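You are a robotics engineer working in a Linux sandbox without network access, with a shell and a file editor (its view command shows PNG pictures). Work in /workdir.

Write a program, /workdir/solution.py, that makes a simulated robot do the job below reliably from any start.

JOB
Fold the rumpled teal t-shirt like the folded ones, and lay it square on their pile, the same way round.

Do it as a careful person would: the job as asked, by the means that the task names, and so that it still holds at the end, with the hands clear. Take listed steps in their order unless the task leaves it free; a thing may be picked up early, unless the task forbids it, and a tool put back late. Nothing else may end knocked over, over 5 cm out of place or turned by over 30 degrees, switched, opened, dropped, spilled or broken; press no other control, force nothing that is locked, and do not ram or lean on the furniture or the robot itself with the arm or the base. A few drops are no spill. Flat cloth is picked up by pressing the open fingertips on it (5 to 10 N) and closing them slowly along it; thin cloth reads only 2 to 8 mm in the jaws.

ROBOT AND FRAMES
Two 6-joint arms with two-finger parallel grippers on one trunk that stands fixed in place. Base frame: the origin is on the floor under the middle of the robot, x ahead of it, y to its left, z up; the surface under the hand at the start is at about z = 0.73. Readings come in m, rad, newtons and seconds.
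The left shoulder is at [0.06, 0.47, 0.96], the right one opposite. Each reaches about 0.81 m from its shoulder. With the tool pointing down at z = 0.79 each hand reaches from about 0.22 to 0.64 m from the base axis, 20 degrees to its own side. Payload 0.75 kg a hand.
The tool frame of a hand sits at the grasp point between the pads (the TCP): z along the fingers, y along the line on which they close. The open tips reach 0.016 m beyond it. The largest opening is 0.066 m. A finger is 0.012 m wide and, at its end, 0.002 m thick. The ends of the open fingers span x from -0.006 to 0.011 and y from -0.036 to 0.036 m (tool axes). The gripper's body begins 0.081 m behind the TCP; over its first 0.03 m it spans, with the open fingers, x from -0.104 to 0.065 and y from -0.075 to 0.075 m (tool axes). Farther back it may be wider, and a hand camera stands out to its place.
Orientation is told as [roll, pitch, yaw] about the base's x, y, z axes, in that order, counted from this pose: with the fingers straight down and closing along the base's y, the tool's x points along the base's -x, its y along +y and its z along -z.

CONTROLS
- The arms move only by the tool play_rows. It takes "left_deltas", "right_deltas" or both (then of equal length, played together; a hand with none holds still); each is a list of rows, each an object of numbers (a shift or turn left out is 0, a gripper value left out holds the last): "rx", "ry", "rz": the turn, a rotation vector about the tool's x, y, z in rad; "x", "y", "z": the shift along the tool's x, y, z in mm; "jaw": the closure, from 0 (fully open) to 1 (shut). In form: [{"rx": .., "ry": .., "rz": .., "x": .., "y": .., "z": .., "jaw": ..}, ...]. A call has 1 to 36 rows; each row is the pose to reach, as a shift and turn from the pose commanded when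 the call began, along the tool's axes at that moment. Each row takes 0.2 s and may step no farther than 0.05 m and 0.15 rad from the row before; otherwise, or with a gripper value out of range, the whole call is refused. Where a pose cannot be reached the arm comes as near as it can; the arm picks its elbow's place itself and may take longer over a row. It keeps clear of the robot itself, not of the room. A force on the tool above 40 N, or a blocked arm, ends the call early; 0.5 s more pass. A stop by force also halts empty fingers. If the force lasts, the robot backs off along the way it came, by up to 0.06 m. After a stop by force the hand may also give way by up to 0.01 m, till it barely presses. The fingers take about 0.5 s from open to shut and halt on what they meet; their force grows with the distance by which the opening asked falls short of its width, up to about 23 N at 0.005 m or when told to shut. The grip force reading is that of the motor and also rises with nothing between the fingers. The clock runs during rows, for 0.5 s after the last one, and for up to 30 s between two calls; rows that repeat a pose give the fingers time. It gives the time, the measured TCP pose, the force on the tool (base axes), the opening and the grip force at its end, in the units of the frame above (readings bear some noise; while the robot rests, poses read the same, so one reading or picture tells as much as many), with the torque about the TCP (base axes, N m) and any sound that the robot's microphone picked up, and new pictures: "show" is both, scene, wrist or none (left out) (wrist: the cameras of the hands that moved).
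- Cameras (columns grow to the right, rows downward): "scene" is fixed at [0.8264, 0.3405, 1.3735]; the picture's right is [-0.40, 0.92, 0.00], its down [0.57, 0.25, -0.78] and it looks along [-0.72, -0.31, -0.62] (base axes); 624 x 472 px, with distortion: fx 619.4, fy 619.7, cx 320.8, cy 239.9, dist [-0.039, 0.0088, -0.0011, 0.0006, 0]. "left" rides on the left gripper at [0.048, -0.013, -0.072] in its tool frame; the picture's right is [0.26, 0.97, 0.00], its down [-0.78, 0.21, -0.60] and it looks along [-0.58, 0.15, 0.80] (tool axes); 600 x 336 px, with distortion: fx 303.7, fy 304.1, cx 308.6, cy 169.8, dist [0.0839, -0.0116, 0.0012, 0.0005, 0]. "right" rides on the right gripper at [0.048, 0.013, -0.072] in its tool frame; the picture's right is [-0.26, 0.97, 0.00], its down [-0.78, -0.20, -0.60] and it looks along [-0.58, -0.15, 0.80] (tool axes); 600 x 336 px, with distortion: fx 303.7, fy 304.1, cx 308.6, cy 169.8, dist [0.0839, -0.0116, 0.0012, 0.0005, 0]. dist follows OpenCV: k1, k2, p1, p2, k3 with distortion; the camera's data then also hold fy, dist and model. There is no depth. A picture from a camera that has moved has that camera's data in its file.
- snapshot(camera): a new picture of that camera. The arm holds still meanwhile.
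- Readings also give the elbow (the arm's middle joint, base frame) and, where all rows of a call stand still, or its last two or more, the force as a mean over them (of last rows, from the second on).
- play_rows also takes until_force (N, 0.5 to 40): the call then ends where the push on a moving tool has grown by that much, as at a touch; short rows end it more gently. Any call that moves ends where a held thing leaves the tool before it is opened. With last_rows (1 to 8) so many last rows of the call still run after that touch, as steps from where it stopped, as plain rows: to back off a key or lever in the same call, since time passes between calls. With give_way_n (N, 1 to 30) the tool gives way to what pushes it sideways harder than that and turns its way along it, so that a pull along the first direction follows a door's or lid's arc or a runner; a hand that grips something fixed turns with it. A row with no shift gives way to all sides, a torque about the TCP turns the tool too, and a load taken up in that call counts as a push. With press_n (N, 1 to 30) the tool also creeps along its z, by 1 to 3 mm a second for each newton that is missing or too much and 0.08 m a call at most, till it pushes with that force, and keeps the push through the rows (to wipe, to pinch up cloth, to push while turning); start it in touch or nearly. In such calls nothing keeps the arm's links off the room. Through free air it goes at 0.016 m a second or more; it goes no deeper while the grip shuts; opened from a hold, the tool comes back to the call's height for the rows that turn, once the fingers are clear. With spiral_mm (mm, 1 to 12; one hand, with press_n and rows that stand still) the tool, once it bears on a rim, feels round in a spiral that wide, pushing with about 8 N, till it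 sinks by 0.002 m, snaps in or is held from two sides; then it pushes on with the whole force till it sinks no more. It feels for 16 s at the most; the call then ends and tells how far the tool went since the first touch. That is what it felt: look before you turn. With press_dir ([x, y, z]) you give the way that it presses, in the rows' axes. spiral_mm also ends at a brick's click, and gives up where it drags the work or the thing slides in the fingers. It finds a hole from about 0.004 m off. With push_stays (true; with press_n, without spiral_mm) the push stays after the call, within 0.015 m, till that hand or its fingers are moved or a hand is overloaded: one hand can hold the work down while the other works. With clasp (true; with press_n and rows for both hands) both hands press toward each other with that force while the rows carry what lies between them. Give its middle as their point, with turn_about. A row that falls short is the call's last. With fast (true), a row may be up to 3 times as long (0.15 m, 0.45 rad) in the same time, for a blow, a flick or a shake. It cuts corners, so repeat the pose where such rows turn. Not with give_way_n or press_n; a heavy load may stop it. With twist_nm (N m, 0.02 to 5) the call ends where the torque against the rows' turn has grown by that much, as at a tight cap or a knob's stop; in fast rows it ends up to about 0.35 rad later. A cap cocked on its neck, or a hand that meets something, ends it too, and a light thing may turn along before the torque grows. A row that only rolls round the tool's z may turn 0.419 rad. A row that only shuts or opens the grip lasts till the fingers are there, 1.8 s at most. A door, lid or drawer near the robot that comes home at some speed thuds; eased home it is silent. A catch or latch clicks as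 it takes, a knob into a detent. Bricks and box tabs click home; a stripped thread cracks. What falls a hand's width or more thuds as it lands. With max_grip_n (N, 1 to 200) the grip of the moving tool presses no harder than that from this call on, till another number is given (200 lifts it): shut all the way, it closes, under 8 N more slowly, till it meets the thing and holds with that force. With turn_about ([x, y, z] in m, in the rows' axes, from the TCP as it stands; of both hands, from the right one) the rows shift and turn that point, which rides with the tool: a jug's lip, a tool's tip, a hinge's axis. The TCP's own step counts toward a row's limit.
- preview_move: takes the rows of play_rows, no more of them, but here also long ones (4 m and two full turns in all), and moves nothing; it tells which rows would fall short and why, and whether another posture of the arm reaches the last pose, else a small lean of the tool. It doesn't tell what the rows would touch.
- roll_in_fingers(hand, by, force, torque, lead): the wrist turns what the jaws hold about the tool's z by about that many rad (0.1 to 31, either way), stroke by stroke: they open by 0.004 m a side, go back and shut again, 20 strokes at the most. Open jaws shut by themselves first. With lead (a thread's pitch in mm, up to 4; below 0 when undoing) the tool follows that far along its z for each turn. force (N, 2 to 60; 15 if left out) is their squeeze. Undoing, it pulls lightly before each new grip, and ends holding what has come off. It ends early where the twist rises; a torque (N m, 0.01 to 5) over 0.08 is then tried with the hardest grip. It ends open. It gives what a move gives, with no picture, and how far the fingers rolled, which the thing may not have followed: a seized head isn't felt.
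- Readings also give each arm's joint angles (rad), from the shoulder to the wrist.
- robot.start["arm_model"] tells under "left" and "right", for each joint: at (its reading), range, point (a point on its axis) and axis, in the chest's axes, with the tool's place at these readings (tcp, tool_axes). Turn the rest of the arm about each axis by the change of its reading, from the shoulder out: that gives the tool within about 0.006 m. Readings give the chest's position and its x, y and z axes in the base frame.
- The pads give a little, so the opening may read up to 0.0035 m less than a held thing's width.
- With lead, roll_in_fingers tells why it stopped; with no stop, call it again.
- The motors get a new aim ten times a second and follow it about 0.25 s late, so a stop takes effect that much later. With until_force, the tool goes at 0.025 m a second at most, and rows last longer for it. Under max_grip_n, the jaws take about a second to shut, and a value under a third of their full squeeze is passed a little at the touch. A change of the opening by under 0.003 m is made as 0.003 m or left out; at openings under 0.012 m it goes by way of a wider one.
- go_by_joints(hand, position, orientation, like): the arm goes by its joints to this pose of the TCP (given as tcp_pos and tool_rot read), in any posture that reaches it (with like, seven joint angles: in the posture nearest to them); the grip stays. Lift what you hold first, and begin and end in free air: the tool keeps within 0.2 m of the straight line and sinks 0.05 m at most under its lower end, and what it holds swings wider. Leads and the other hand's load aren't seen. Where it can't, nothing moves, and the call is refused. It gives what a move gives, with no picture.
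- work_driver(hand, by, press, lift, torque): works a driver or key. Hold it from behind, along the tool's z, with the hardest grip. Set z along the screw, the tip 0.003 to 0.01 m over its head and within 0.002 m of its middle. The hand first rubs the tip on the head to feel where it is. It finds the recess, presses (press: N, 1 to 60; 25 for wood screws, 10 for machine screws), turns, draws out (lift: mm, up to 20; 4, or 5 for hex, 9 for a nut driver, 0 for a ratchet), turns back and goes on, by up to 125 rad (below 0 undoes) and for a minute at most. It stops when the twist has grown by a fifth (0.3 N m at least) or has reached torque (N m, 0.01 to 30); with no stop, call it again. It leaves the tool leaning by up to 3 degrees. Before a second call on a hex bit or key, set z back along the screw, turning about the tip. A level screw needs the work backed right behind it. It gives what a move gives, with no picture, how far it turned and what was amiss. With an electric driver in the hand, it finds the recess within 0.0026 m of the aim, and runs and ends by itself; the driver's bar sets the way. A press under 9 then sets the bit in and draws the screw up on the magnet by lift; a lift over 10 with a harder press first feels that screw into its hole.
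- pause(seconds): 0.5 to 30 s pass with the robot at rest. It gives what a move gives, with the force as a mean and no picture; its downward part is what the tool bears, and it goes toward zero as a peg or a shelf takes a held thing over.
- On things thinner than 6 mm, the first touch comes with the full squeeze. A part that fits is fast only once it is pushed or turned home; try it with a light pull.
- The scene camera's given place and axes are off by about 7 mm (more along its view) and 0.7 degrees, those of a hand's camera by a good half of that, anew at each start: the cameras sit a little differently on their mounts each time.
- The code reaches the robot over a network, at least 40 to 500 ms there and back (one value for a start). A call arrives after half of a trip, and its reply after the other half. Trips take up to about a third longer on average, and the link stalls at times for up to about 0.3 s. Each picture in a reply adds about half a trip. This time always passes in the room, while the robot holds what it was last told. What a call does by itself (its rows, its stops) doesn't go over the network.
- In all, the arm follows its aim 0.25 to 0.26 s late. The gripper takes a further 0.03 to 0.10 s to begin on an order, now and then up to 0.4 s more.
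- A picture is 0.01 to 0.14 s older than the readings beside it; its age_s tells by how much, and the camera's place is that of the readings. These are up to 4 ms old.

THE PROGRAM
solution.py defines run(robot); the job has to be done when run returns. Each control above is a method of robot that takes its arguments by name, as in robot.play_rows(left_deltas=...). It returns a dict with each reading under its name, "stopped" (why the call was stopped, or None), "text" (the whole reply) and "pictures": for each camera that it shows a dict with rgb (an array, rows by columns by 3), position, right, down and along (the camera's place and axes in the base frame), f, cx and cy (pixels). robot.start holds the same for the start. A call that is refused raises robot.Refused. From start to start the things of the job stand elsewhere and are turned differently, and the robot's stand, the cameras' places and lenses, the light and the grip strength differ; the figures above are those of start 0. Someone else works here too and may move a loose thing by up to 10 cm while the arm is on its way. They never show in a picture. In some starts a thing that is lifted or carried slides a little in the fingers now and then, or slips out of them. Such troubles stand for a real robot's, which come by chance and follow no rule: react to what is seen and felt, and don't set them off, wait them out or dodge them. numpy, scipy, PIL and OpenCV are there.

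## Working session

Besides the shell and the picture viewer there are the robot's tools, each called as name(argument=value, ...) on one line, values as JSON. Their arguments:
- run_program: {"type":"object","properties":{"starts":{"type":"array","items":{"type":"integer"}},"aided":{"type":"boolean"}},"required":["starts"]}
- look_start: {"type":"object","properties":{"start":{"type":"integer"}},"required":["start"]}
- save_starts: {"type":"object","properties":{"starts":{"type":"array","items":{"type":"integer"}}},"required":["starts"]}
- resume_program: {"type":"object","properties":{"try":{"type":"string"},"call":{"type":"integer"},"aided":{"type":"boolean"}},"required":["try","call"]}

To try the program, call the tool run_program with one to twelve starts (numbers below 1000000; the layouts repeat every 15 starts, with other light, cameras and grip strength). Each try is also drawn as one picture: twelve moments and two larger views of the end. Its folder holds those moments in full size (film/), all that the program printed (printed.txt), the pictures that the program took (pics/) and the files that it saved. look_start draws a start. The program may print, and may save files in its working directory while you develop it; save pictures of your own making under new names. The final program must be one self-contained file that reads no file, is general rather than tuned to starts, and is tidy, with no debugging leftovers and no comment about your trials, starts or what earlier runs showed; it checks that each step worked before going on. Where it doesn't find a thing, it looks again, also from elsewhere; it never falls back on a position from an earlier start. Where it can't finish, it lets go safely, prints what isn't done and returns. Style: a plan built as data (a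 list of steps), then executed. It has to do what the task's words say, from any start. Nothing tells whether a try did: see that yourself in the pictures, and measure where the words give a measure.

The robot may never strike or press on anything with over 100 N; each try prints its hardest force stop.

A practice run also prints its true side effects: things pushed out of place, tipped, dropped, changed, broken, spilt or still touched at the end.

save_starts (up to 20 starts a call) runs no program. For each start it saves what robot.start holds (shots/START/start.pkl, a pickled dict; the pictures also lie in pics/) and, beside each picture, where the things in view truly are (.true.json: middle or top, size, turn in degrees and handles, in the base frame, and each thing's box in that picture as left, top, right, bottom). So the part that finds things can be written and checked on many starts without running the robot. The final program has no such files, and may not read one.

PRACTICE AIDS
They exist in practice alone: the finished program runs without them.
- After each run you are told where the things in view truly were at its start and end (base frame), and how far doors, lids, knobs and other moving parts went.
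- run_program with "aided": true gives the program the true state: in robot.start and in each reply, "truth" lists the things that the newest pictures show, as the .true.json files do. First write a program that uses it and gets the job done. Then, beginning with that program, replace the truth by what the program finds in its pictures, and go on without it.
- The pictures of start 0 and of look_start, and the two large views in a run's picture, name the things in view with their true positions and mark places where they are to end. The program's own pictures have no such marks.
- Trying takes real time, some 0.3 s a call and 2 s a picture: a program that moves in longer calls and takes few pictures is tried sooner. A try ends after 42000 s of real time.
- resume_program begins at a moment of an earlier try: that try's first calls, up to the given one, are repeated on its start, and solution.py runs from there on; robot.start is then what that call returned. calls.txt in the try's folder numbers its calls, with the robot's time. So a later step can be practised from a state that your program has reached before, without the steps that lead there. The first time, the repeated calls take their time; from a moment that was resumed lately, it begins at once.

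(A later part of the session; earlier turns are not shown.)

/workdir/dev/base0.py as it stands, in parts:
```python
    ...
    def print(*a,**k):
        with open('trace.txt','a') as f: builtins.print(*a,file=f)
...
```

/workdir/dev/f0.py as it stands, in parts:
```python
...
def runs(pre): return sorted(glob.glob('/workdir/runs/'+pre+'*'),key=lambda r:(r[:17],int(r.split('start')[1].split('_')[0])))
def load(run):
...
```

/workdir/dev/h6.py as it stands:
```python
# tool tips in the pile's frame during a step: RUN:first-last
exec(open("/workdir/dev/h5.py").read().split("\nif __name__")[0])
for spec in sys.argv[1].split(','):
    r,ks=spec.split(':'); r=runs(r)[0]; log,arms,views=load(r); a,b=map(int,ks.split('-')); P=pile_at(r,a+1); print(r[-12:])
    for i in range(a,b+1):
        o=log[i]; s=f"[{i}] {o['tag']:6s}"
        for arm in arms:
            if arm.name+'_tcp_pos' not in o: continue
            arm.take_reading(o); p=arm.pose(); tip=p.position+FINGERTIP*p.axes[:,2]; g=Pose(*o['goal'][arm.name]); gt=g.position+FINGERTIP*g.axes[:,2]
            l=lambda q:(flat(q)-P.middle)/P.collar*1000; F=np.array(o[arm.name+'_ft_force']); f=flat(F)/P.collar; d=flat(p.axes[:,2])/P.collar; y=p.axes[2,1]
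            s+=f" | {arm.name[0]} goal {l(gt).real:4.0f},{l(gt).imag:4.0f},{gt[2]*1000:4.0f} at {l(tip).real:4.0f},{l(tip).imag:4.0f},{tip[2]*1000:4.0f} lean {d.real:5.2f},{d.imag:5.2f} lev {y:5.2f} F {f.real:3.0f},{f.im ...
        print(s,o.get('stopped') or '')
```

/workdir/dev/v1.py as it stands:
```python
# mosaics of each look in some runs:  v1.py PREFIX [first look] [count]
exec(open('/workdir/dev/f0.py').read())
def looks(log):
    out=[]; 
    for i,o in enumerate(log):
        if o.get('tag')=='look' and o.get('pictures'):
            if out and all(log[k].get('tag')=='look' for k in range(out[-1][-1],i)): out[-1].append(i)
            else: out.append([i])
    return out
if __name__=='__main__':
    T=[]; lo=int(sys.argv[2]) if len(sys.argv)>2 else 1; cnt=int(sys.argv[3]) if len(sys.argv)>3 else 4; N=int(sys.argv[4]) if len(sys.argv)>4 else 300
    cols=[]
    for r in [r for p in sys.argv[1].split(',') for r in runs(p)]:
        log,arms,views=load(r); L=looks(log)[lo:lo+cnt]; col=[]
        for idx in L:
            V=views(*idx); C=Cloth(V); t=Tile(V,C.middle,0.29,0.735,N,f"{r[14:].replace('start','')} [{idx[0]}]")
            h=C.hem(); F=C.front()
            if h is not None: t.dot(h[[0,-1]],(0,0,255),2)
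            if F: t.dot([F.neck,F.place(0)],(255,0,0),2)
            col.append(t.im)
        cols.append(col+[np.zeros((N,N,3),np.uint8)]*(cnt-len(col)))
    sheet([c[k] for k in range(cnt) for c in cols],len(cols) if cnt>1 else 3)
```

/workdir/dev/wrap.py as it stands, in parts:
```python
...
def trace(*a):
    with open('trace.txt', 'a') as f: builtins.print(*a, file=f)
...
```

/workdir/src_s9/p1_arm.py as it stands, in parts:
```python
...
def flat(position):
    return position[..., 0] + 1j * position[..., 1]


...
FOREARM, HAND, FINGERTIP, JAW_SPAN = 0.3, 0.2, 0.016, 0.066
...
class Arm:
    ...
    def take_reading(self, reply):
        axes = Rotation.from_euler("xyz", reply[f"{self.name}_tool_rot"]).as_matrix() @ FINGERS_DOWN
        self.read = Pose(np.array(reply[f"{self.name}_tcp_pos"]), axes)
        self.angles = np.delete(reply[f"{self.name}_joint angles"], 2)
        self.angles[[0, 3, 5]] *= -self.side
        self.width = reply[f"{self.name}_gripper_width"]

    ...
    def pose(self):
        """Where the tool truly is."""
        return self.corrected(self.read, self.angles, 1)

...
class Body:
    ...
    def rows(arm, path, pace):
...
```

```bash
cd /workdir; python dev/h6.py 039_start154:104-108,039_start154:114-119,039_start155:116-120,039_start155:126-130 | cut -c1-230; python dev/h5.py 039_start154:112+123+156+167,039_start155:124+134,039_start153:99+110 330 4; grep -h " flat L" runs/03[6-9]*/notes.txt | sed 's/.*min//' | sort | uniq | cut -c1-100
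```

```text
039_start154
[104] stack  | l goal  -88, 326, 768 at  -85, 324, 772 lean  0.05,-0.45 lev  0.01 F   4, -1,  3 w 54.0 | r goal  -24, 174, 767 at  -22, 178, 781 lean -0.10, 0.30 lev  0.02 F   3,  3,  3 w 54.0 
[105] stack  | l goal  -94, 329, 725 at  -83, 324, 737 lean  0.09,-0.46 lev  0.04 F   5, -1, 19 w  8.5 | r goal  -26, 168, 724 at  -25, 178, 735 lean -0.10, 0.32 lev  0.03 F   4, 10,  9 w  5.3 
[106] stack  | l goal  -86, 179,1074 at  -90, 184,1068 lean  0.43, 0.27 lev  0.41 F  -9, 15, -8 w  2.2 | r goal   88, 179,1074 at   85, 174,1068 lean -0.18, 0.92 lev  0.93 F -14,-12, -3 w  5.0 
[107] stack  | l goal  -86,-101, 801 at  -89, -97, 795 lean  0.17,-0.64 lev -0.35 F -12, 18,  5 w  2.2 | r goal   88,-101, 801 at   83, -91, 790 lean -0.34, 0.42 lev  0.45 F   8,  9,  3 w  5.3 
[108] stack  | l goal  -86,-116, 941 at  -91,-110, 901 lean  0.16,-0.62 lev -0.35 F  -2,  4, -7 w 30.2 | r goal   88,-116, 941 at   82,-117, 914 lean -0.35, 0.40 lev  0.43 F  -1, -0, -6 w 30.2 
039_start154
[114] tuck   | l goal  -83,  56, 919 at  -90,  66, 914 lean  0.00, 0.00 lev -0.00 F  -8, 12,  0 w 45.2 | r goal   76,  54, 920 at   73,  51, 916 lean -0.15, 0.05 lev  0.03 F  -7,-10, -0 w 45.0 
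[115] tuck   | l goal  -83,  56, 814 at  -84,  57, 814 lean  0.01,-0.01 lev  0.01 F   5, -5,  4 w 45.2 | r goal   78,  56, 815 at   78,  57, 814 lean -0.14, 0.05 lev  0.03 F   3,  3,  4 w 45.0 
[116] tuck   | l goal  -87,  61, 772 at  -80,  62, 783 lean  0.02,-0.01 lev  0.01 F  -3,  9, 12 w  3.5 | r goal   74,  51, 773 at   74,  62, 785 lean -0.13, 0.08 lev  0.06 F   1,  3, 12 w  5.0 
[117] tuck   | l goal -100, -29, 934 at  -99, -24, 905 lean -0.01,-0.54 lev  0.54 F  15,-16, -0 w  3.2 | r goal   70, -29, 934 at   64, -30, 908 lean -0.19,-0.12 lev -0.14 F  -1, -1, -5 w  5.0 
[118] tuck   | l goal -100,  79, 801 at -102,  80, 786 lean -0.01,-0.43 lev  0.43 F  13,-12, -2 w  3.2 | r goal   70,  79, 801 at   65,  78, 797 lean -0.13, 0.18 lev  0.16 F -12,-16,  2 w  5.0 
[119] tuck   | l goal -100,  94, 941 at -106,  97, 915 lean -0.02,-0.42 lev  0.42 F  -2,  1, -8 w 30.2 | r goal   70,  94, 941 at   64,  88, 911 lean -0.15, 0.16 lev  0.14 F   1,  1, -6 w 30.0 
039_start155
[116] stack  | l goal -335, 194, 770 at -335, 194, 769 lean  0.48,-0.31 lev  0.01 F  -0,  1,  4 w 54.1 | r goal -197, 103, 766 at -196, 102, 768 lean -0.11, 0.09 lev  0.01 F  -2,  4,  3 w 54.1 
[117] stack  | l goal -341, 192, 727 at -330, 192, 738 lean  0.51,-0.31 lev  0.02 F  -4, -3, 21 w  6.5 | r goal -194,  97, 723 at -193, 106, 734 lean -0.13, 0.12 lev  0.03 F  -0,  4, 13 w  6.1 
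[118] stack  | l goal  -86, 179,1074 at  -92, 178,1066 lean  0.68, 0.41 lev  0.55 F -19,  0, -8 w  5.1 | r goal   88, 178,1074 at   82, 180,1048 lean -0.20, 0.50 lev  0.52 F  -1, -2, -6 w  5.8 
[119] stack  | l goal  -89,-101, 801 at  -89, -97, 798 lean  0.51,-0.55 lev -0.60 F -18,  1,  4 w  4.4 | r goal   85,-102, 801 at   85, -95, 802 lean -0.14, 0.17 lev  0.17 F  -2,  2,  3 w  5.8 
[120] stack  | l goal  -89,-116, 941 at  -90,-113, 904 lean  0.48,-0.55 lev -0.61 F  -4, -1, -6 w 29.6 | r goal   85,-117, 941 at   84,-120, 929 lean -0.15, 0.13 lev  0.13 F  -1, -1, -6 w 29.6 
039_start155
[126] tuck   | l goal  -87,  56, 817 at  -88,  57, 817 lean  0.44,-0.01 lev -0.00 F   5, -0,  4 w 44.5 | r goal   73,  55, 815 at   73,  58, 816 lean -0.14, 0.01 lev  0.00 F   0,  2,  4 w 47.6 
[127] tuck   | l goal  -93,  56, 775 at  -85,  62, 786 lean  0.47, 0.00 lev  0.00 F  15,  2, 11 w  5.1 | r goal   73,  49, 773 at   73,  59, 783 lean -0.14, 0.05 lev  0.04 F   0, -1, 14 w  4.8 
[128] tuck   | l goal  -87, -28, 934 at  -90, -26, 902 lean  0.49,-0.44 lev -0.51 F   1,  0, -5 w  4.4 | r goal   82, -30, 934 at   76, -32, 915 lean -0.14,-0.46 lev -0.45 F  -4,  1, -6 w  4.4 
[129] tuck   | l goal  -86,  80, 801 at  -87,  78, 798 lean  0.46,-0.38 lev -0.39 F  11,  2,  2 w  4.4 | r goal   83,  78, 801 at   79,  74, 795 lean -0.15,-0.30 lev -0.30 F  -3,-18,  2 w  4.4 
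[130] tuck   | l goal  -86,  95, 941 at  -92,  91, 907 lean  0.42,-0.39 lev -0.40 F  -2, -1, -6 w 30.6 | r goal   83,  93, 941 at   80,  76, 911 lean -0.15,-0.33 lev -0.33 F  -1, -2, -5 w 30.6 
 A 0.125 hem flat L 0.403 hw 0.220 0.128 bow 0.115 emb 0.036 over 0.011
 A 0.130 hem flat L 0.417 hw 0.153 0.164 bow 0.003 emb 0.003 over -0.001
 A 0.132 hem flat L 0.435 hw 0.146 0.165 bow 0.003 emb -0.001 over -0.001
 A 0.133 hem flat L 0.413 hw 0.165 0.150 bow 0.001 emb 0.007 over -0.002
 A 0.133 hem flat L 0.428 hw 0.169 0.170 bow 0.003 emb 0.000 over -0.002
 A 0.133 hem flat L 0.437 hw 0.160 0.143 bow 0.002 emb 0.004 over -0.001
 A 0.134 hem flat L 0.438 hw 0.156 0.150 bow 0.001 emb -0.000 over -0.002
 A 0.135 hem flat L 0.438 hw 0.157 0.155 bow 0.002 emb 0.006 over -0.002
 A 0.136 hem flat L 0.417 hw 0.153 0.161 bow 0.001 emb 0.002 over -0.002
 A 0.136 hem flat L 0.435 hw 0.158 0.168 bow 0.002 emb -0.004 over -0.002
 A 0.136 hem flat L 0.436 hw 0.165 0.154 bow 0.001 emb 0.004 over -0.002
 A 0.136 hem flat L 0.437 hw 0.156 0.161 bow 0.001 emb 0.000 over -0.000
 A 0.137 hem flat L 0.435 hw 0.161 0.160 bow 0.001 emb 0.005 over -0.002
 A 0.137 hem flat L 0.437 hw 0.165 0.152 bow 0.002 emb 0.009 over -0.001
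 A 0.138 hem flat L 0.437 hw 0.145 0.161 bow 0.001 emb 0.003 over -0.001
 A 0.139 hem flat L 0.439 hw 0.158 0.152 bow 0.002 emb 0.005 over -0.003
 A 0.140 hem flat L 0.436 hw 0.155 0.164 bow 0.002 emb 0.002 over -0.000
 A 0.140 hem flat L 0.438 hw 0.168 0.153 bow 0.001 emb 0.006 over -0.002
 A 0.141 hem flat L 0.417 hw 0.171 0.157 bow 0.001 emb 0.008 over -0.002
 A 0.141 hem flat L 0.437 hw 0.159 0.148 bow 0.002 emb 0.002 over -0.002
 A 0.142 hem flat L 0.436 hw 0.164 0.158 bow 0.002 emb 0.002 over -0.001
 A 0.142 hem flat L 0.437 hw 0.163 0.160 bow 0.001 emb 0.008 over -0.004
 A 0.143 hem flat L 0.436 hw 0.157 0.162 bow 0.001 emb 0.001 over -0.001
 A 0.143 hem flat L 0.440 hw 0.166 0.155 bow 0.001 emb 0.001 over -0.003
 A 0.144 hem flat L 0.439 hw 0.158 0.164 bow 0.001 emb -0.001 over -0.001
```

View /workdir/viz/a.png

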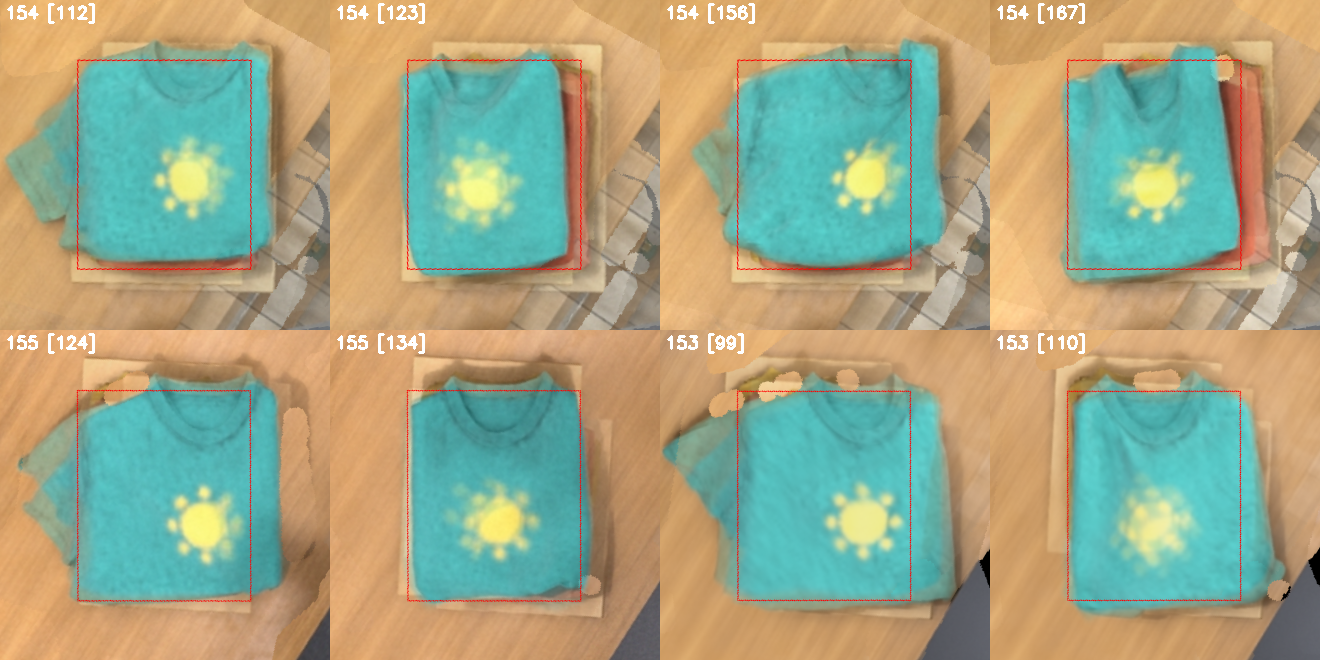

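```bash
cd /workdir; cat > dev/k2.py <<'E'
# per hand: release tip, lean, and true corner positions (true orange frame); lateral sign: + = loose side
exec(open("/workdir/dev/h5.py").read().split("\nif __name__")[0])
import re
ROWS=[]
for r in [r for p in sys.argv[1].split(',') for r in runs(p)]:
    log,arms,views=load(r); L=open(r+'/trace.txt').read().split('\n'); last=0; ev=[]
    def truth(i):
        tr={x['name']:x for o in log[:i+1] for x in o.get('truth',[])}; O,T=tr['folded orange t-shirt'],tr['small teal t-shirt']
        m,c=complex(*O['centre'][:2]),np.exp(1j*np.radians(O['yaw']+90)); return m,c,[(complex(*p[:2])-m)/c*1000 for p in T['corners']],(complex(*T['neck'][:2])-m)/c*1000
    cur={}
    for l in L:
        m=re.match(r'\[(\d+)\]',l)
        if m: last=int(m[1])
        elif re.match(r'##\s+(grip|held)',l) and log[last]['tag'] in ('stack','tuck'):
            o=log[last]; m_,c_,_,_=truth(last); T=[]
            for arm in arms:
                if arm.name+'_tcp_pos' not in o: continue
                arm.take_reading(o); p=arm.pose(); tip=p.position+FINGERTIP*p.axes[:,2]
                T.append(((flat(tip)-m_)/c_*1000,flat(p.axes[:,2])/c_,tip[2]*1000-780))
            cur[o['tag']+l[7:11]]=sorted(T,key=lambda t:-t[0].real)
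        elif re.match(r'##\s+\[\d+\] \d+min',l):
            if 'stackheld' in cur and 'S' not in cur: cur['S']=truth(last)[2:]
            elif 'tuckheld' in cur:
                if 'S' in cur and len(cur['tuckheld'])==2: cur['T']=truth(last)[2:]; ROWS.append((r[14:17]+'_'+r[-3:],cur))
                cur={}
pickle.dump(ROWS,open('/tmp/rows.pkl','wb'))
for n,c in ROWS:
    s=-np.sign(c['stackheld'][0][0].imag); S=sorted(sorted(c['S'][0],key=lambda p:s*p.imag)[:2],key=lambda p:-p.real); T=sorted(c['T'][0],key=lambda p:s*p.imag); F,Z=(sorted(x,key=lambda p:-p.real) for x in (T[:2],T[2:]))
    print(n,' || '.join(f"stack {s*c['stackheld'][k][0].imag:4.0f} ln {-s*c['stackheld'][k][1].imag:5.2f} -> {s*S[k].imag:4.0f} | pinch {s*c['tuckgrip'][k][0].imag:3.0f} rel {s*c['tuckheld'][k][0].imag:3.0f} ln {s*c['tuckheld'][k][1].imag:5.2f} z {c['tuckheld'][k][2]:2.0f} -> {s*F[k].imag:4.0f} {s*Z[k].imag:3.0f}" for k in (0,1)),f"neck {s*c['S'][1].imag:3.0f} {s*c['T'][1].imag:3.0f}")
E
python dev/k2.py 037,039_start15[1345789],039_start16
```

```text
037_135 stack  -92 ln  0.36 -> -114 | pinch  64 rel  77 ln -0.46 z 24 ->  -87  84 || stack  -90 ln  0.50 -> -119 | pinch  59 rel  79 ln -0.29 z  9 ->  -86  77 neck -54 -16
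037_137 stack  -91 ln -0.46 -> -105 | pinch  50 rel  75 ln -0.30 z 17 ->  -89  91 || stack  -90 ln  0.74 -> -126 | pinch  50 rel  69 ln -0.37 z 13 -> -107  73 neck -43  -3
037_139 stack  -85 ln -0.43 -> -115 | pinch  70 rel  81 ln  0.16 z 15 ->  -59  93 || stack  -86 ln  0.68 -> -113 | pinch  72 rel  80 ln -0.26 z 14 ->  -72  83 neck -41   2
037_140 stack  -86 ln -0.45 -> -111 | pinch  72 rel  86 ln -0.15 z 12 ->  -67  91 || stack  -88 ln  0.55 -> -115 | pinch  77 rel  86 ln -0.37 z 18 ->  -74  78 neck -37   8
037_144 stack  -90 ln -0.32 -> -115 | pinch  64 rel  79 ln -0.15 z 15 ->  -90  83 || stack  -91 ln  0.55 -> -116 | pinch  72 rel  85 ln -0.38 z 23 ->  -86  91 neck -46 -13
037_149 stack  -98 ln -0.46 -> -119 | pinch  45 rel  71 ln -0.29 z 20 ->  -91  97 || stack  -95 ln  0.67 -> -131 | pinch  47 rel  70 ln -0.35 z 15 -> -118  75 neck -42   6
039_151 stack  -93 ln -0.50 -> -112 | pinch  57 rel  78 ln -0.15 z 17 ->  -91  92 || stack  -93 ln  0.50 -> -112 | pinch  56 rel  77 ln -0.42 z 22 -> -110  81 neck -41  -3
039_151 stack  -94 ln -0.43 -> -119 | pinch  55 rel  76 ln -0.15 z 18 ->  -99 100 || stack  -91 ln  0.51 -> -112 | pinch  52 rel  75 ln -0.42 z 23 -> -105  80 neck -33   9
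039_153 stack  -97 ln -0.16 -> -121 | pinch  50 rel  75 ln -0.45 z 20 -> -102  91 || stack -100 ln  0.61 -> -125 | pinch  50 rel  72 ln -0.37 z 21 -> -119  75 neck -38   1
039_153 stack  -97 ln  0.02 -> -118 | pinch  48 rel  68 ln -0.45 z 19 -> -101  93 || stack -122 ln  0.18 -> -122 | pinch  32 rel  58 ln -0.33 z 20 -> -118  68 neck -26  12
039_154 stack  -87 ln -0.43 -> -105 | pinch  65 rel  82 ln  0.18 z 17 ->  -59  99 || stack  -89 ln  0.64 -> -107 | pinch  69 rel  86 ln -0.43 z  6 ->  -70  88 neck -28  19
039_154 stack  -93 ln -0.46 -> -120 | pinch  78 rel  99 ln  0.18 z 18 ->  -51 117 || stack  -88 ln  0.74 -> -117 | pinch  88 rel 116 ln -0.32 z  1 ->  -56 132 neck -57  34
039_155 stack  -85 ln -0.17 -> -115 | pinch  69 rel  84 ln -0.30 z 15 ->  -87  92 || stack  -87 ln  0.55 -> -122 | pinch  73 rel  89 ln -0.38 z 18 ->  -92  72 neck -40  -2
039_155 stack  -93 ln -0.39 -> -133 | pinch  61 rel  88 ln -0.30 z 14 -> -111  92 || stack  -88 ln  0.55 -> -116 | pinch  63 rel  87 ln -0.43 z 15 ->  -94  76 neck -54 -13
039_157 stack  -95 ln -0.37 -> -106 | pinch  50 rel  71 ln  0.15 z 15 ->  -91  86 || stack  -95 ln -0.16 -> -102 | pinch  50 rel  68 ln -0.03 z  6 ->  -83  80 neck -19  13
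039_158 stack  -96 ln -0.43 -> -115 | pinch  56 rel  76 ln  0.13 z 17 -> -101  94 || stack  -96 ln  0.29 -> -112 | pinch  58 rel  77 ln -0.37 z 22 -> -103  80 neck -44  -9
039_158 stack  -98 ln -0.43 -> -108 | pinch  65 rel  82 ln  0.14 z 18 ->  -86  99 || stack  -92 ln  0.10 -> -110 | pinch  66 rel  79 ln -0.36 z 23 ->  -84  82 neck -33   3
039_160 stack  -95 ln -0.40 -> -110 | pinch  57 rel  72 ln -0.16 z 15 ->  -97  88 || stack  -97 ln  0.55 -> -120 | pinch  57 rel  74 ln -0.36 z 23 -> -102  75 neck -30   1
039_161 stack -101 ln -0.50 -> -127 | pinch  49 rel  71 ln -0.02 z  5 -> -103  88 || stack  -95 ln  0.56 -> -119 | pinch  57 rel  79 ln -0.39 z 22 ->  -88  84 neck -43 -11
039_161 stack -103 ln -0.44 -> -124 | pinch  48 rel  71 ln -0.02 z  4 -> -104  92 || stack  -93 ln  0.57 -> -127 | pinch  56 rel  79 ln -0.39 z 23 -> -101  90 neck -38   1
039_162 stack  -99 ln -0.31 -> -118 | pinch  51 rel  72 ln -0.31 z 22 ->  -96  84 || stack  -99 ln  0.49 -> -123 | pinch  50 rel  71 ln -0.37 z 25 -> -104  73 neck -30   2
039_163 stack  -91 ln -0.42 -> -118 | pinch  63 rel  83 ln  0.14 z 15 ->  -88  91 || stack  -84 ln  0.24 -> -103 | pinch  70 rel  85 ln -0.38 z 20 ->  -76  97 neck -36  -3
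039_163 stack  -89 ln -0.42 -> -116 | pinch  65 rel  83 ln  0.14 z 18 ->  -97  94 || stack  -82 ln  0.13 -> -114 | pinch  66 rel  89 ln -0.37 z 24 ->  -84  92 neck -44  -8
039_164 stack  -98 ln -0.16 -> -114 | pinch  49 rel  72 ln -0.44 z 20 ->  -97  88 || stack  -99 ln  0.61 -> -122 | pinch  50 rel  73 ln -0.37 z 21 -> -110  83 neck -52  -9
```

```bash
cd /workdir; for s in 154 164 161 157; do echo == $s; sed -n '1,/^halve/p' runs/039_start$s/notes.txt | cut -c1-150; done; grep -n "stopped\|force on\|N " runs/039_start1*/trace.txt | grep -v "^runs/039_start156.*fetch" | cut -c1-330 | head -20; for s in 155 162 151; do echo == $s; grep "slide \|^    pile\|^draw\|^return" runs/039_start$s/notes.txt | cut -c1-110; done
```

```text
== 154
    pile (0.792-0.357j) 46 b[0.794, -0.349]-46 o[0.793, -0.356]-45
  [21] 4min A 0.027
shake_out
    cost 1.4+9.0 [0.45-0.02j 0.31+0.j  ] [161.  90.]
    grip [0.0045, 0.0037]
    span 0.44
    held [0.004, 0.0032]
  [32] 11min A 0.091 hem
lay_flat
    cost 1.9+0.3 [0.53+0.01j 0.31+0.j  ] [106.  90.]
    grip [0.0025, 0.0022]
    held [0.0025, 0.002]
  [41] 14min A 0.141 hem flat L 0.437 hw 0.159 0.148 bow 0.002 emb 0.002 over -0.002
halve
== 164
    pile (0.416-0.562j) 0 b[0.428, -0.555]-91 o[0.423, -0.559]-90
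  [34] 5min A 0.028
shake_out
    cost 0.3+0.3 [0.45-0.12j 0.31-0.1j ] [145.  98.]
    grip [0.0042, 0.0042]
    span 0.44
    held [0.0036, 0.004]
  [45] 13min A 0.092 hem
lay_flat
    cost 1.1+0.1 [0.54-0.05j 0.27-0.04j] [91. 90.]
    grip [0.0029, 0.0027]
    held [0.0022, 0.0025]
  [54] 16min A 0.137 hem flat L 0.437 hw 0.165 0.152 bow 0.002 emb 0.009 over -0.001
halve
== 161
    pile (0.437-0.317j) -1 b[0.448, -0.31]-93 o[0.442, -0.314]-91
  [21] 3min A 0.028
fetch
    cost 0.5+6.3 [0.57+0.08j 0.31-0.11j] [-144. -144.]
    grip [0.0055]
    held [0.0051]
  [30] 7min A 0.048
shake_out
    cost 0.2+0.2 [0.37+0.03j 0.31+0.08j] [66. 82.]
    grip [0.004, 0.0066]
    span 0.44
    held [0.0035, 0.0046]
  [41] 14min A 0.098 hem
lay_flat
    cost 1.5+0.2 [0.53+0.01j 0.31-0.02j] [74. 90.]
    grip [0.0044, 0.0029]
    held [0.0037, 0.0026]
  [50] 18min A 0.133 hem flat L 0.428 hw 0.169 0.170 bow 0.003 emb 0.000 over -0.002
halve
== 157
    pile (0.777-0.38j) 47 b[0.781, -0.368]-44 o[0.781, -0.375]-43
  [21] 3min A 0.027
shake_out
    cost 6.7+8.0 [0.47-0.02j 0.31-0.04j] [12. 98.]
    grip [0.0046, 0.0042]
    span 0.44
    held [0.0042, 0.0036]
  [32] 11min A 0.094 hem
lay_flat
    cost 2.6+0.4 [0.54-0.02j 0.31+0.j  ] [112.  90.]
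    grip [0.0023, 0.0023]
    held [0.0023, 0.0021]
  [41] 14min A 0.129 hem
lay_flat
    cost 2.6+1.8 [0.3 -0.01j 0.65+0.j  ] [93. 90.]
    grip [0.0027, 0.003]
    held [0.0027, 0.0029]
  [50] 17min A 0.132 hem flat L 0.435 hw 0.146 0.165 bow 0.003 emb -0.001 over -0.001
halve
runs/039_start151/trace.txt:237:[172] return_pile n=16 t=591.5 real=3042 r:[ 0.433 -0.375  0.746] e=[-69.685  81.262   4.684] F=[2.6, -3.8, 4.4] w=0.0007 stopped:stopped in row 11 (right hand): the force on the tool passed its limit at 58 N (the readings are from after the stop); the commanded pose is now the measured one stops 
runs/039_start151/trace.txt:239:[174] pile n=22 t=598.6 real=3093 r:[ 0.469 -0.315  1.179] e=[  2.404   1.332 -11.429] F=[-3.4, 0.8, -3.3] w=0.066 stops so far:1, the hardest at 58 N right
runs/039_start151/trace.txt:240:[175] pile n=12 t=601.7 real=3096 r:[ 0.573 -0.576  1.115] e=[ 1.464  0.64  -5.825] F=[-14.4, 9.4, -7.0] w=0.066 stops so far:1, the hardest at 58 N right
runs/039_start151/trace.txt:241:[176] pile n=13 t=605.0 real=3099 r:[ 0.488 -0.129  1.113] e=[ 0.93   2.027 -8.561] F=[-12.7, -11.9, -9.5] w=0.066 stops so far:1, the hardest at 58 N right
runs/039_start151/trace.txt:249:[182] pile n=25 t=627.2 real=3162 r:[ 0.445 -0.325  1.179] e=[  6.443   1.137 -16.55 ] F=[2.3, 0.7, -4.4] w=0.066 stops so far:1, the hardest at 58 N right
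runs/039_start151/trace.txt:250:[183] pile n=12 t=630.4 real=3165 r:[ 0.549 -0.585  1.115] e=[ 3.189  1.953 -6.357] F=[-13.9, 8.8, -6.9] w=0.066 stops so far:1, the hardest at 58 N right
runs/039_start151/trace.txt:251:[184] pile n=13 t=633.7 real=3168 r:[ 0.465 -0.139  1.112] e=[  3.652   0.58  -21.302] F=[14.2, 12.4, 8.2] w=0.066 stops so far:1, the hardest at 58 N right
runs/039_start151/trace.txt:259:[190] pile n=14 t=651.3 real=3225 r:[ 0.344 -0.258  1.179] e=[-1.192 -1.61  -6.059] F=[9.5, 3.6, 6.7] w=0.066 stops so far:1, the hardest at 58 N right
runs/039_start151/trace.txt:260:[191] pile n=10 t=654.0 real=3228 r:[ 0.552 -0.473  1.051] e=[-2.705  0.604 -4.876] F=[-14.7, 6.7, -2.9] w=0.066 stops so far:1, the hardest at 58 N right
runs/039_start151/trace.txt:261:[192] pile n=13 t=657.3 real=3231 r:[ 0.363 -0.072  1.113] e=[ -1.269   0.267 -18.456] F=[5.2, 6.3, -0.5] w=0.066 stops so far:1, the hardest at 58 N right
runs/039_start151/trace.txt:269:[198] pile n=17 t=676.0 real=3294 r:[ 0.314 -0.33   1.179] e=[ 3.09  -0.699 -2.507] F=[7.8, 2.7, 5.1] w=0.066 stops so far:1, the hardest at 58 N right
runs/039_start151/trace.txt:270:[199] pile n=10 t=678.7 real=3297 r:[ 0.522 -0.545  1.05 ] e=[-1.325 -3.472 -4.14 ] F=[-12.2, 7.8, -3.2] w=0.066 stops so far:1, the hardest at 58 N right
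runs/039_start151/trace.txt:271:[200] pile n=12 t=681.8 real=3300 r:[ 0.25  -0.544  1.066] e=[ 0.786 -3.723 -1.507] F=[2.1, -5.7, 4.2] w=0.066 stops so far:1, the hardest at 58 N right
runs/039_start151/trace.txt:273:[201] look n=15 t=687.0 real=3305 r:[ 0.276 -0.367  1.252] e=[-4.349 -4.926 -0.96 ] F=[-5.4, 0.8, -8.5] w=0.066 stops so far:1, the hardest at 58 N right
runs/039_start151/trace.txt:274:[202] look n=12 t=690.2 real=3307 r:[ 0.513 -0.646  1.119] e=[ 0.912 -1.384 -4.546] F=[-13.4, 11.2, -7.9] w=0.066 stops so far:1, the hardest at 58 N right
runs/039_start151/trace.txt:275:[203] look n=16 t=694.2 real=3310 r:[ 0.335 -0.156  1.226] e=[  2.08    3.472 -14.035] F=[2.4, 1.9, -3.8] w=0.066 stops so far:1, the hardest at 58 N right
runs/039_start154/trace.txt:258:[187] return_pile n=20 t=679.3 real=3879 l:[ 0.415 -0.089  0.747] e=[18.922 57.417  9.459] F=[12.8, -16.1, 0.3] w=0.0 stopped:stopped in row 19 (left hand): the force on the tool passed its limit at 40 N (the readings are from after the stop); the commanded pose is now the measured one stops so fa
runs/039_start154/trace.txt:261:[190] pile n=6 t=686.6 real=3891 r:[ 0.396 -0.267  1.115] e=[ 0.469 -6.858  1.125] F=[1.2, -0.9, 4.1] w=0.0655 stops so far:1, the hardest at 40 N right
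runs/039_start154/trace.txt:262:[191] pile n=14 t=690.2 real=3894 r:[ 0.595 -0.36   1.102] e=[-1.32  -2.855 -6.657] F=[-13.0, 0.4, -5.1] w=0.0655 stops so far:1, the hardest at 40 N right
runs/039_start154/trace.txt:263:[192] pile n=13 t=693.6 real=3896 r:[ 0.321 -0.046  1.123] e=[  2.659  -0.761 -10.029] F=[4.4, 12.7, 3.6] w=0.0655 stops so far:1, the hardest at 40 N right
== 155
    pile (0.383-0.511j) 2 b[0.383, -0.508]-89 o[0.378, -0.513]-88
draw_pile
    pile (0.384-0.512j) 2 b[0.383, -0.508]-89 o[0.378, -0.513]-88
    [55] slide Dr1 sh0 (-0.1+0.091j) (0.069+0.158j) -> (0.395-0.395j) -26
    pile (0.387-0.4j) -26 b[0.389, -0.401]-119 o[0.382, -0.403]-117
    [63] slide Dr1 sh0 (-0.1+0.091j) (0.016+0.118j) -> (0.42-0.318j) -45
    pile (0.404-0.318j) -50 b[0.404, -0.324]-141 o[0.396, -0.323]-140
    [71] slide Pr1 sh0 (0.137-0.085j) (-0.084+0.046j) -> (0.41-0.255j) -58
    pile (0.389-0.252j) -55 b[0.387, -0.252]-147 o[0.381, -0.257]-144
    [79] slide Pr1 sh0 (-0.137-0.023j) (0.056-0.022j) -> (0.41-0.278j) -53
    pile (0.406-0.284j) -52 b[0.405, -0.287]-142 o[0.398, -0.29]-141
    [87] slide Pr1 sh0 (0.137-0.085j) (-0.084+0.046j) -> (0.413-0.218j) -59
    pile (0.383-0.215j) -50 b[0.384, -0.211]-143 o[0.378, -0.219]-141
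    [95] slide Pr1 sh0 (-0.138+0.052j) (0.095+0.012j) -> (0.421-0.266j) -60
    pile (0.414-0.27j) -57 b[0.416, -0.275]-149 o[0.407, -0.276]-146
    [103] slide Pr1 sh0 (0.137-0.057j) (-0.073+0.029j) -> (0.42-0.219j) -63
    pile (0.4-0.213j) -57 b[0.401, -0.215]-150 o[0.392, -0.219]-147
return_pile
return_pile
    pile (0.399-0.212j) -57 b[0.4, -0.215]-150 o[0.391, -0.219]-147
    [158] slide Pr1 sh0 (-0.137+0.004j) (0.17-0.067j) -> (0.453-0.358j) -55
    pile (0.455-0.351j) -48 b[0.459, -0.356]-140 o[0.448, -0.358]-137
    [166] slide Pr1 sh0 (-0.137-0.049j) (0.089-0.035j) -> (0.504-0.398j) -41
    pile (0.491-0.396j) -37 b[0.496, -0.4]-129 o[0.486, -0.404]-126
    [174] slide Pr1 sh0 (-0.1+0.118j) -0.183j -> (0.477-0.497j) -8
    pile (0.467-0.517j) -8 b[0.467, -0.516]-100 o[0.459, -0.523]-98
    [182] slide Dr1 sh0 (-0+0.091j) (-0.119-0.009j) -> (0.391-0.507j) 1
    pile (0.375-0.515j) 0 b[0.377, -0.511]-92 o[0.371, -0.519]-90
== 162
    pile (0.375-0.517j) 0 b[0.383, -0.51]-91 o[0.378, -0.515]-90
draw_pile
    pile (0.375-0.516j) -1 b[0.383, -0.51]-91 o[0.378, -0.515]-90
    [55] slide Dr1 sh0 (-0.033+0.091j) (0.047+0.166j) -> (0.41-0.364j) -13
    pile (0.39-0.375j) -21 b[0.4, -0.373]-113 o[0.393, -0.375]-111
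    [63] slide Dr1 sh0 (-0.033+0.091j) (-0.072+0.117j) -> (0.384-0.251j) -22
    pile (0.378-0.252j) -21 b[0.388, -0.249]-112 o[0.381, -0.251]-111
    [71] slide Dl2 sh0 (-0.1+0.091j) (0.009+0.066j) -> (0.395-0.21j) -32
    pile (0.381-0.209j) -30 b[0.389, -0.201]-123 o[0.382, -0.208]-120
    [81] slide Pr1 sh0 (-0.138+0.083j) (0.143-0.037j) -> (0.435-0.299j) -50
    pile (0.442-0.296j) -38 b[0.455, -0.3]-133 o[0.443, -0.298]-129
    [89] slide Pr1 sh0 (0.137-0.085j) (-0.099+0.054j) -> (0.443-0.218j) -53
    pile (0.405-0.227j) -41 b[0.416, -0.22]-137 o[0.408, -0.227]-131
    [97] slide Pr1 sh0 (-0.138+0.081j) (0.077-0.01j) -> (0.429-0.266j) -54
    pile (0.423-0.267j) -46 b[0.435, -0.266]-142 o[0.424, -0.268]-135
    [105] slide Pr1 sh0 (0.138-0.08j) (-0.096-0j) -> (0.418-0.208j) -63
    pile (0.396-0.208j) -52 b[0.408, -0.201]-150 o[0.399, -0.208]-142
return_pile
return_pile
    pile (0.396-0.211j) -54 b[0.408, -0.201]-150 o[0.403, -0.213]-146
    [161] slide Pr1 sh0 (-0.137+0.004j) (0.17-0.067j) -> (0.45-0.347j) -56
    pile (0.45-0.344j) -41 b[0.462, -0.337]-139 o[0.458, -0.347]-135
    [169] slide Pr1 sh0 (-0.137+0.032j) (0.13-0.071j) -> (0.496-0.451j) -50
    pile (0.497-0.446j) -32 b[0.513, -0.44]-131 o[0.509, -0.45]-127
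    [179] slide Pr1 sh0 (-0.1+0.118j) -0.13j -> (0.492-0.51j) -20
    pile (0.493-0.525j) -8 b[0.505, -0.517]-106 o[0.506, -0.526]-102
    [188] slide Dr2 sh0 (0.067+0.091j) (-0.171-0.014j) -> (0.379-0.51j) -1
    pile (0.36-0.514j) 5 b[0.369, -0.504]-94 o[0.371, -0.514]-90
== 151
    pile (0.419-0.361j) -1 b[0.426, -0.357]-92 o[0.421, -0.362]-91
draw_pile
    pile (0.422-0.361j) -1 b[0.426, -0.357]-92 o[0.421, -0.362]-91
    [54] slide Dr1 sh0 (-0.1+0.091j) (-0.019+0.136j) -> (0.389-0.254j) -19
    pile (0.378-0.258j) -23 b[0.384, -0.258]-112 o[0.378, -0.26]-111
    [62] slide Dr1 sh0 (-0.033+0.091j) (0.049+0.01j) -> (0.414-0.262j) -26
    pile (0.415-0.261j) -26 b[0.421, -0.261]-116 o[0.413, -0.265]-114
    [70] slide Pr1 sh0 (-0.137+0.049j) (0.073+0.029j) -> (0.463-0.278j) -32
    pile (0.456-0.283j) -32 b[0.465, -0.284]-125 o[0.456, -0.286]-122
    [78] slide Pr1 sh0 (0.137-0.084j) (-0.105+0.041j) -> (0.438-0.204j) -45
    pile (0.408-0.217j) -36 b[0.414, -0.212]-130 o[0.409, -0.22]-127
    [86] slide Pr1 sh0 (-0.137+0.023j) (0.089+0.035j) -> (0.47-0.243j) -45
    pile (0.458-0.253j) -41 b[0.465, -0.251]-137 o[0.457, -0.256]-132
    [94] slide Pr1 sh0 (0.138-0.027j) (-0.078-0j) -> (0.434-0.206j) -49
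    pile (0.424-0.212j) -45 b[0.43, -0.207]-140 o[0.424, -0.215]-135
return_pile
return_pile
    pile (0.421-0.209j) -45 b[0.43, -0.207]-140 o[0.424, -0.215]-135
    [153] slide Pr1 sh0 (-0.137-0.023j) (0.121-0.048j) -> (0.482-0.288j) -42
    pile (0.476-0.278j) -32 b[0.485, -0.274]-126 o[0.478, -0.282]-122
    [161] slide Pr1 sh0 (-0.137+0.059j) (0.068-0.037j) -> (0.507-0.322j) -39
    pile (0.5-0.32j) -31 b[0.511, -0.317]-125 o[0.504, -0.324]-121
    [169] slide Pr1 sh0 (-0.138-0.077j) (0.109-0.028j) -> (0.571-0.342j) -20
    pile (0.486-0.285j) -20 b[0.48, -0.274]-117 o[0.483, -0.286]-112
    [177] slide Pr1 sh0 (-0.137+0.032j) (0.115-0.063j) -> (0.547-0.352j) -28
    pile (0.567-0.355j) -15 b[0.561, -0.347]-110 o[0.564, -0.357]-105
    [185] slide Dr1 sh0 (-0.1+0.091j) (-0.171-0.014j) -> (0.447-0.284j) -6
    pile (0.462-0.291j) 4 b[0.456, -0.284]-93 o[0.462, -0.293]-88
    [193] slide Pr1 sh0 (0.039+0.117j) (-0.054-0.099j) -> (0.417-0.356j) -6
    pile (0.438-0.368j) 7 b[0.431, -0.36]-88 o[0.439, -0.366]-83
```

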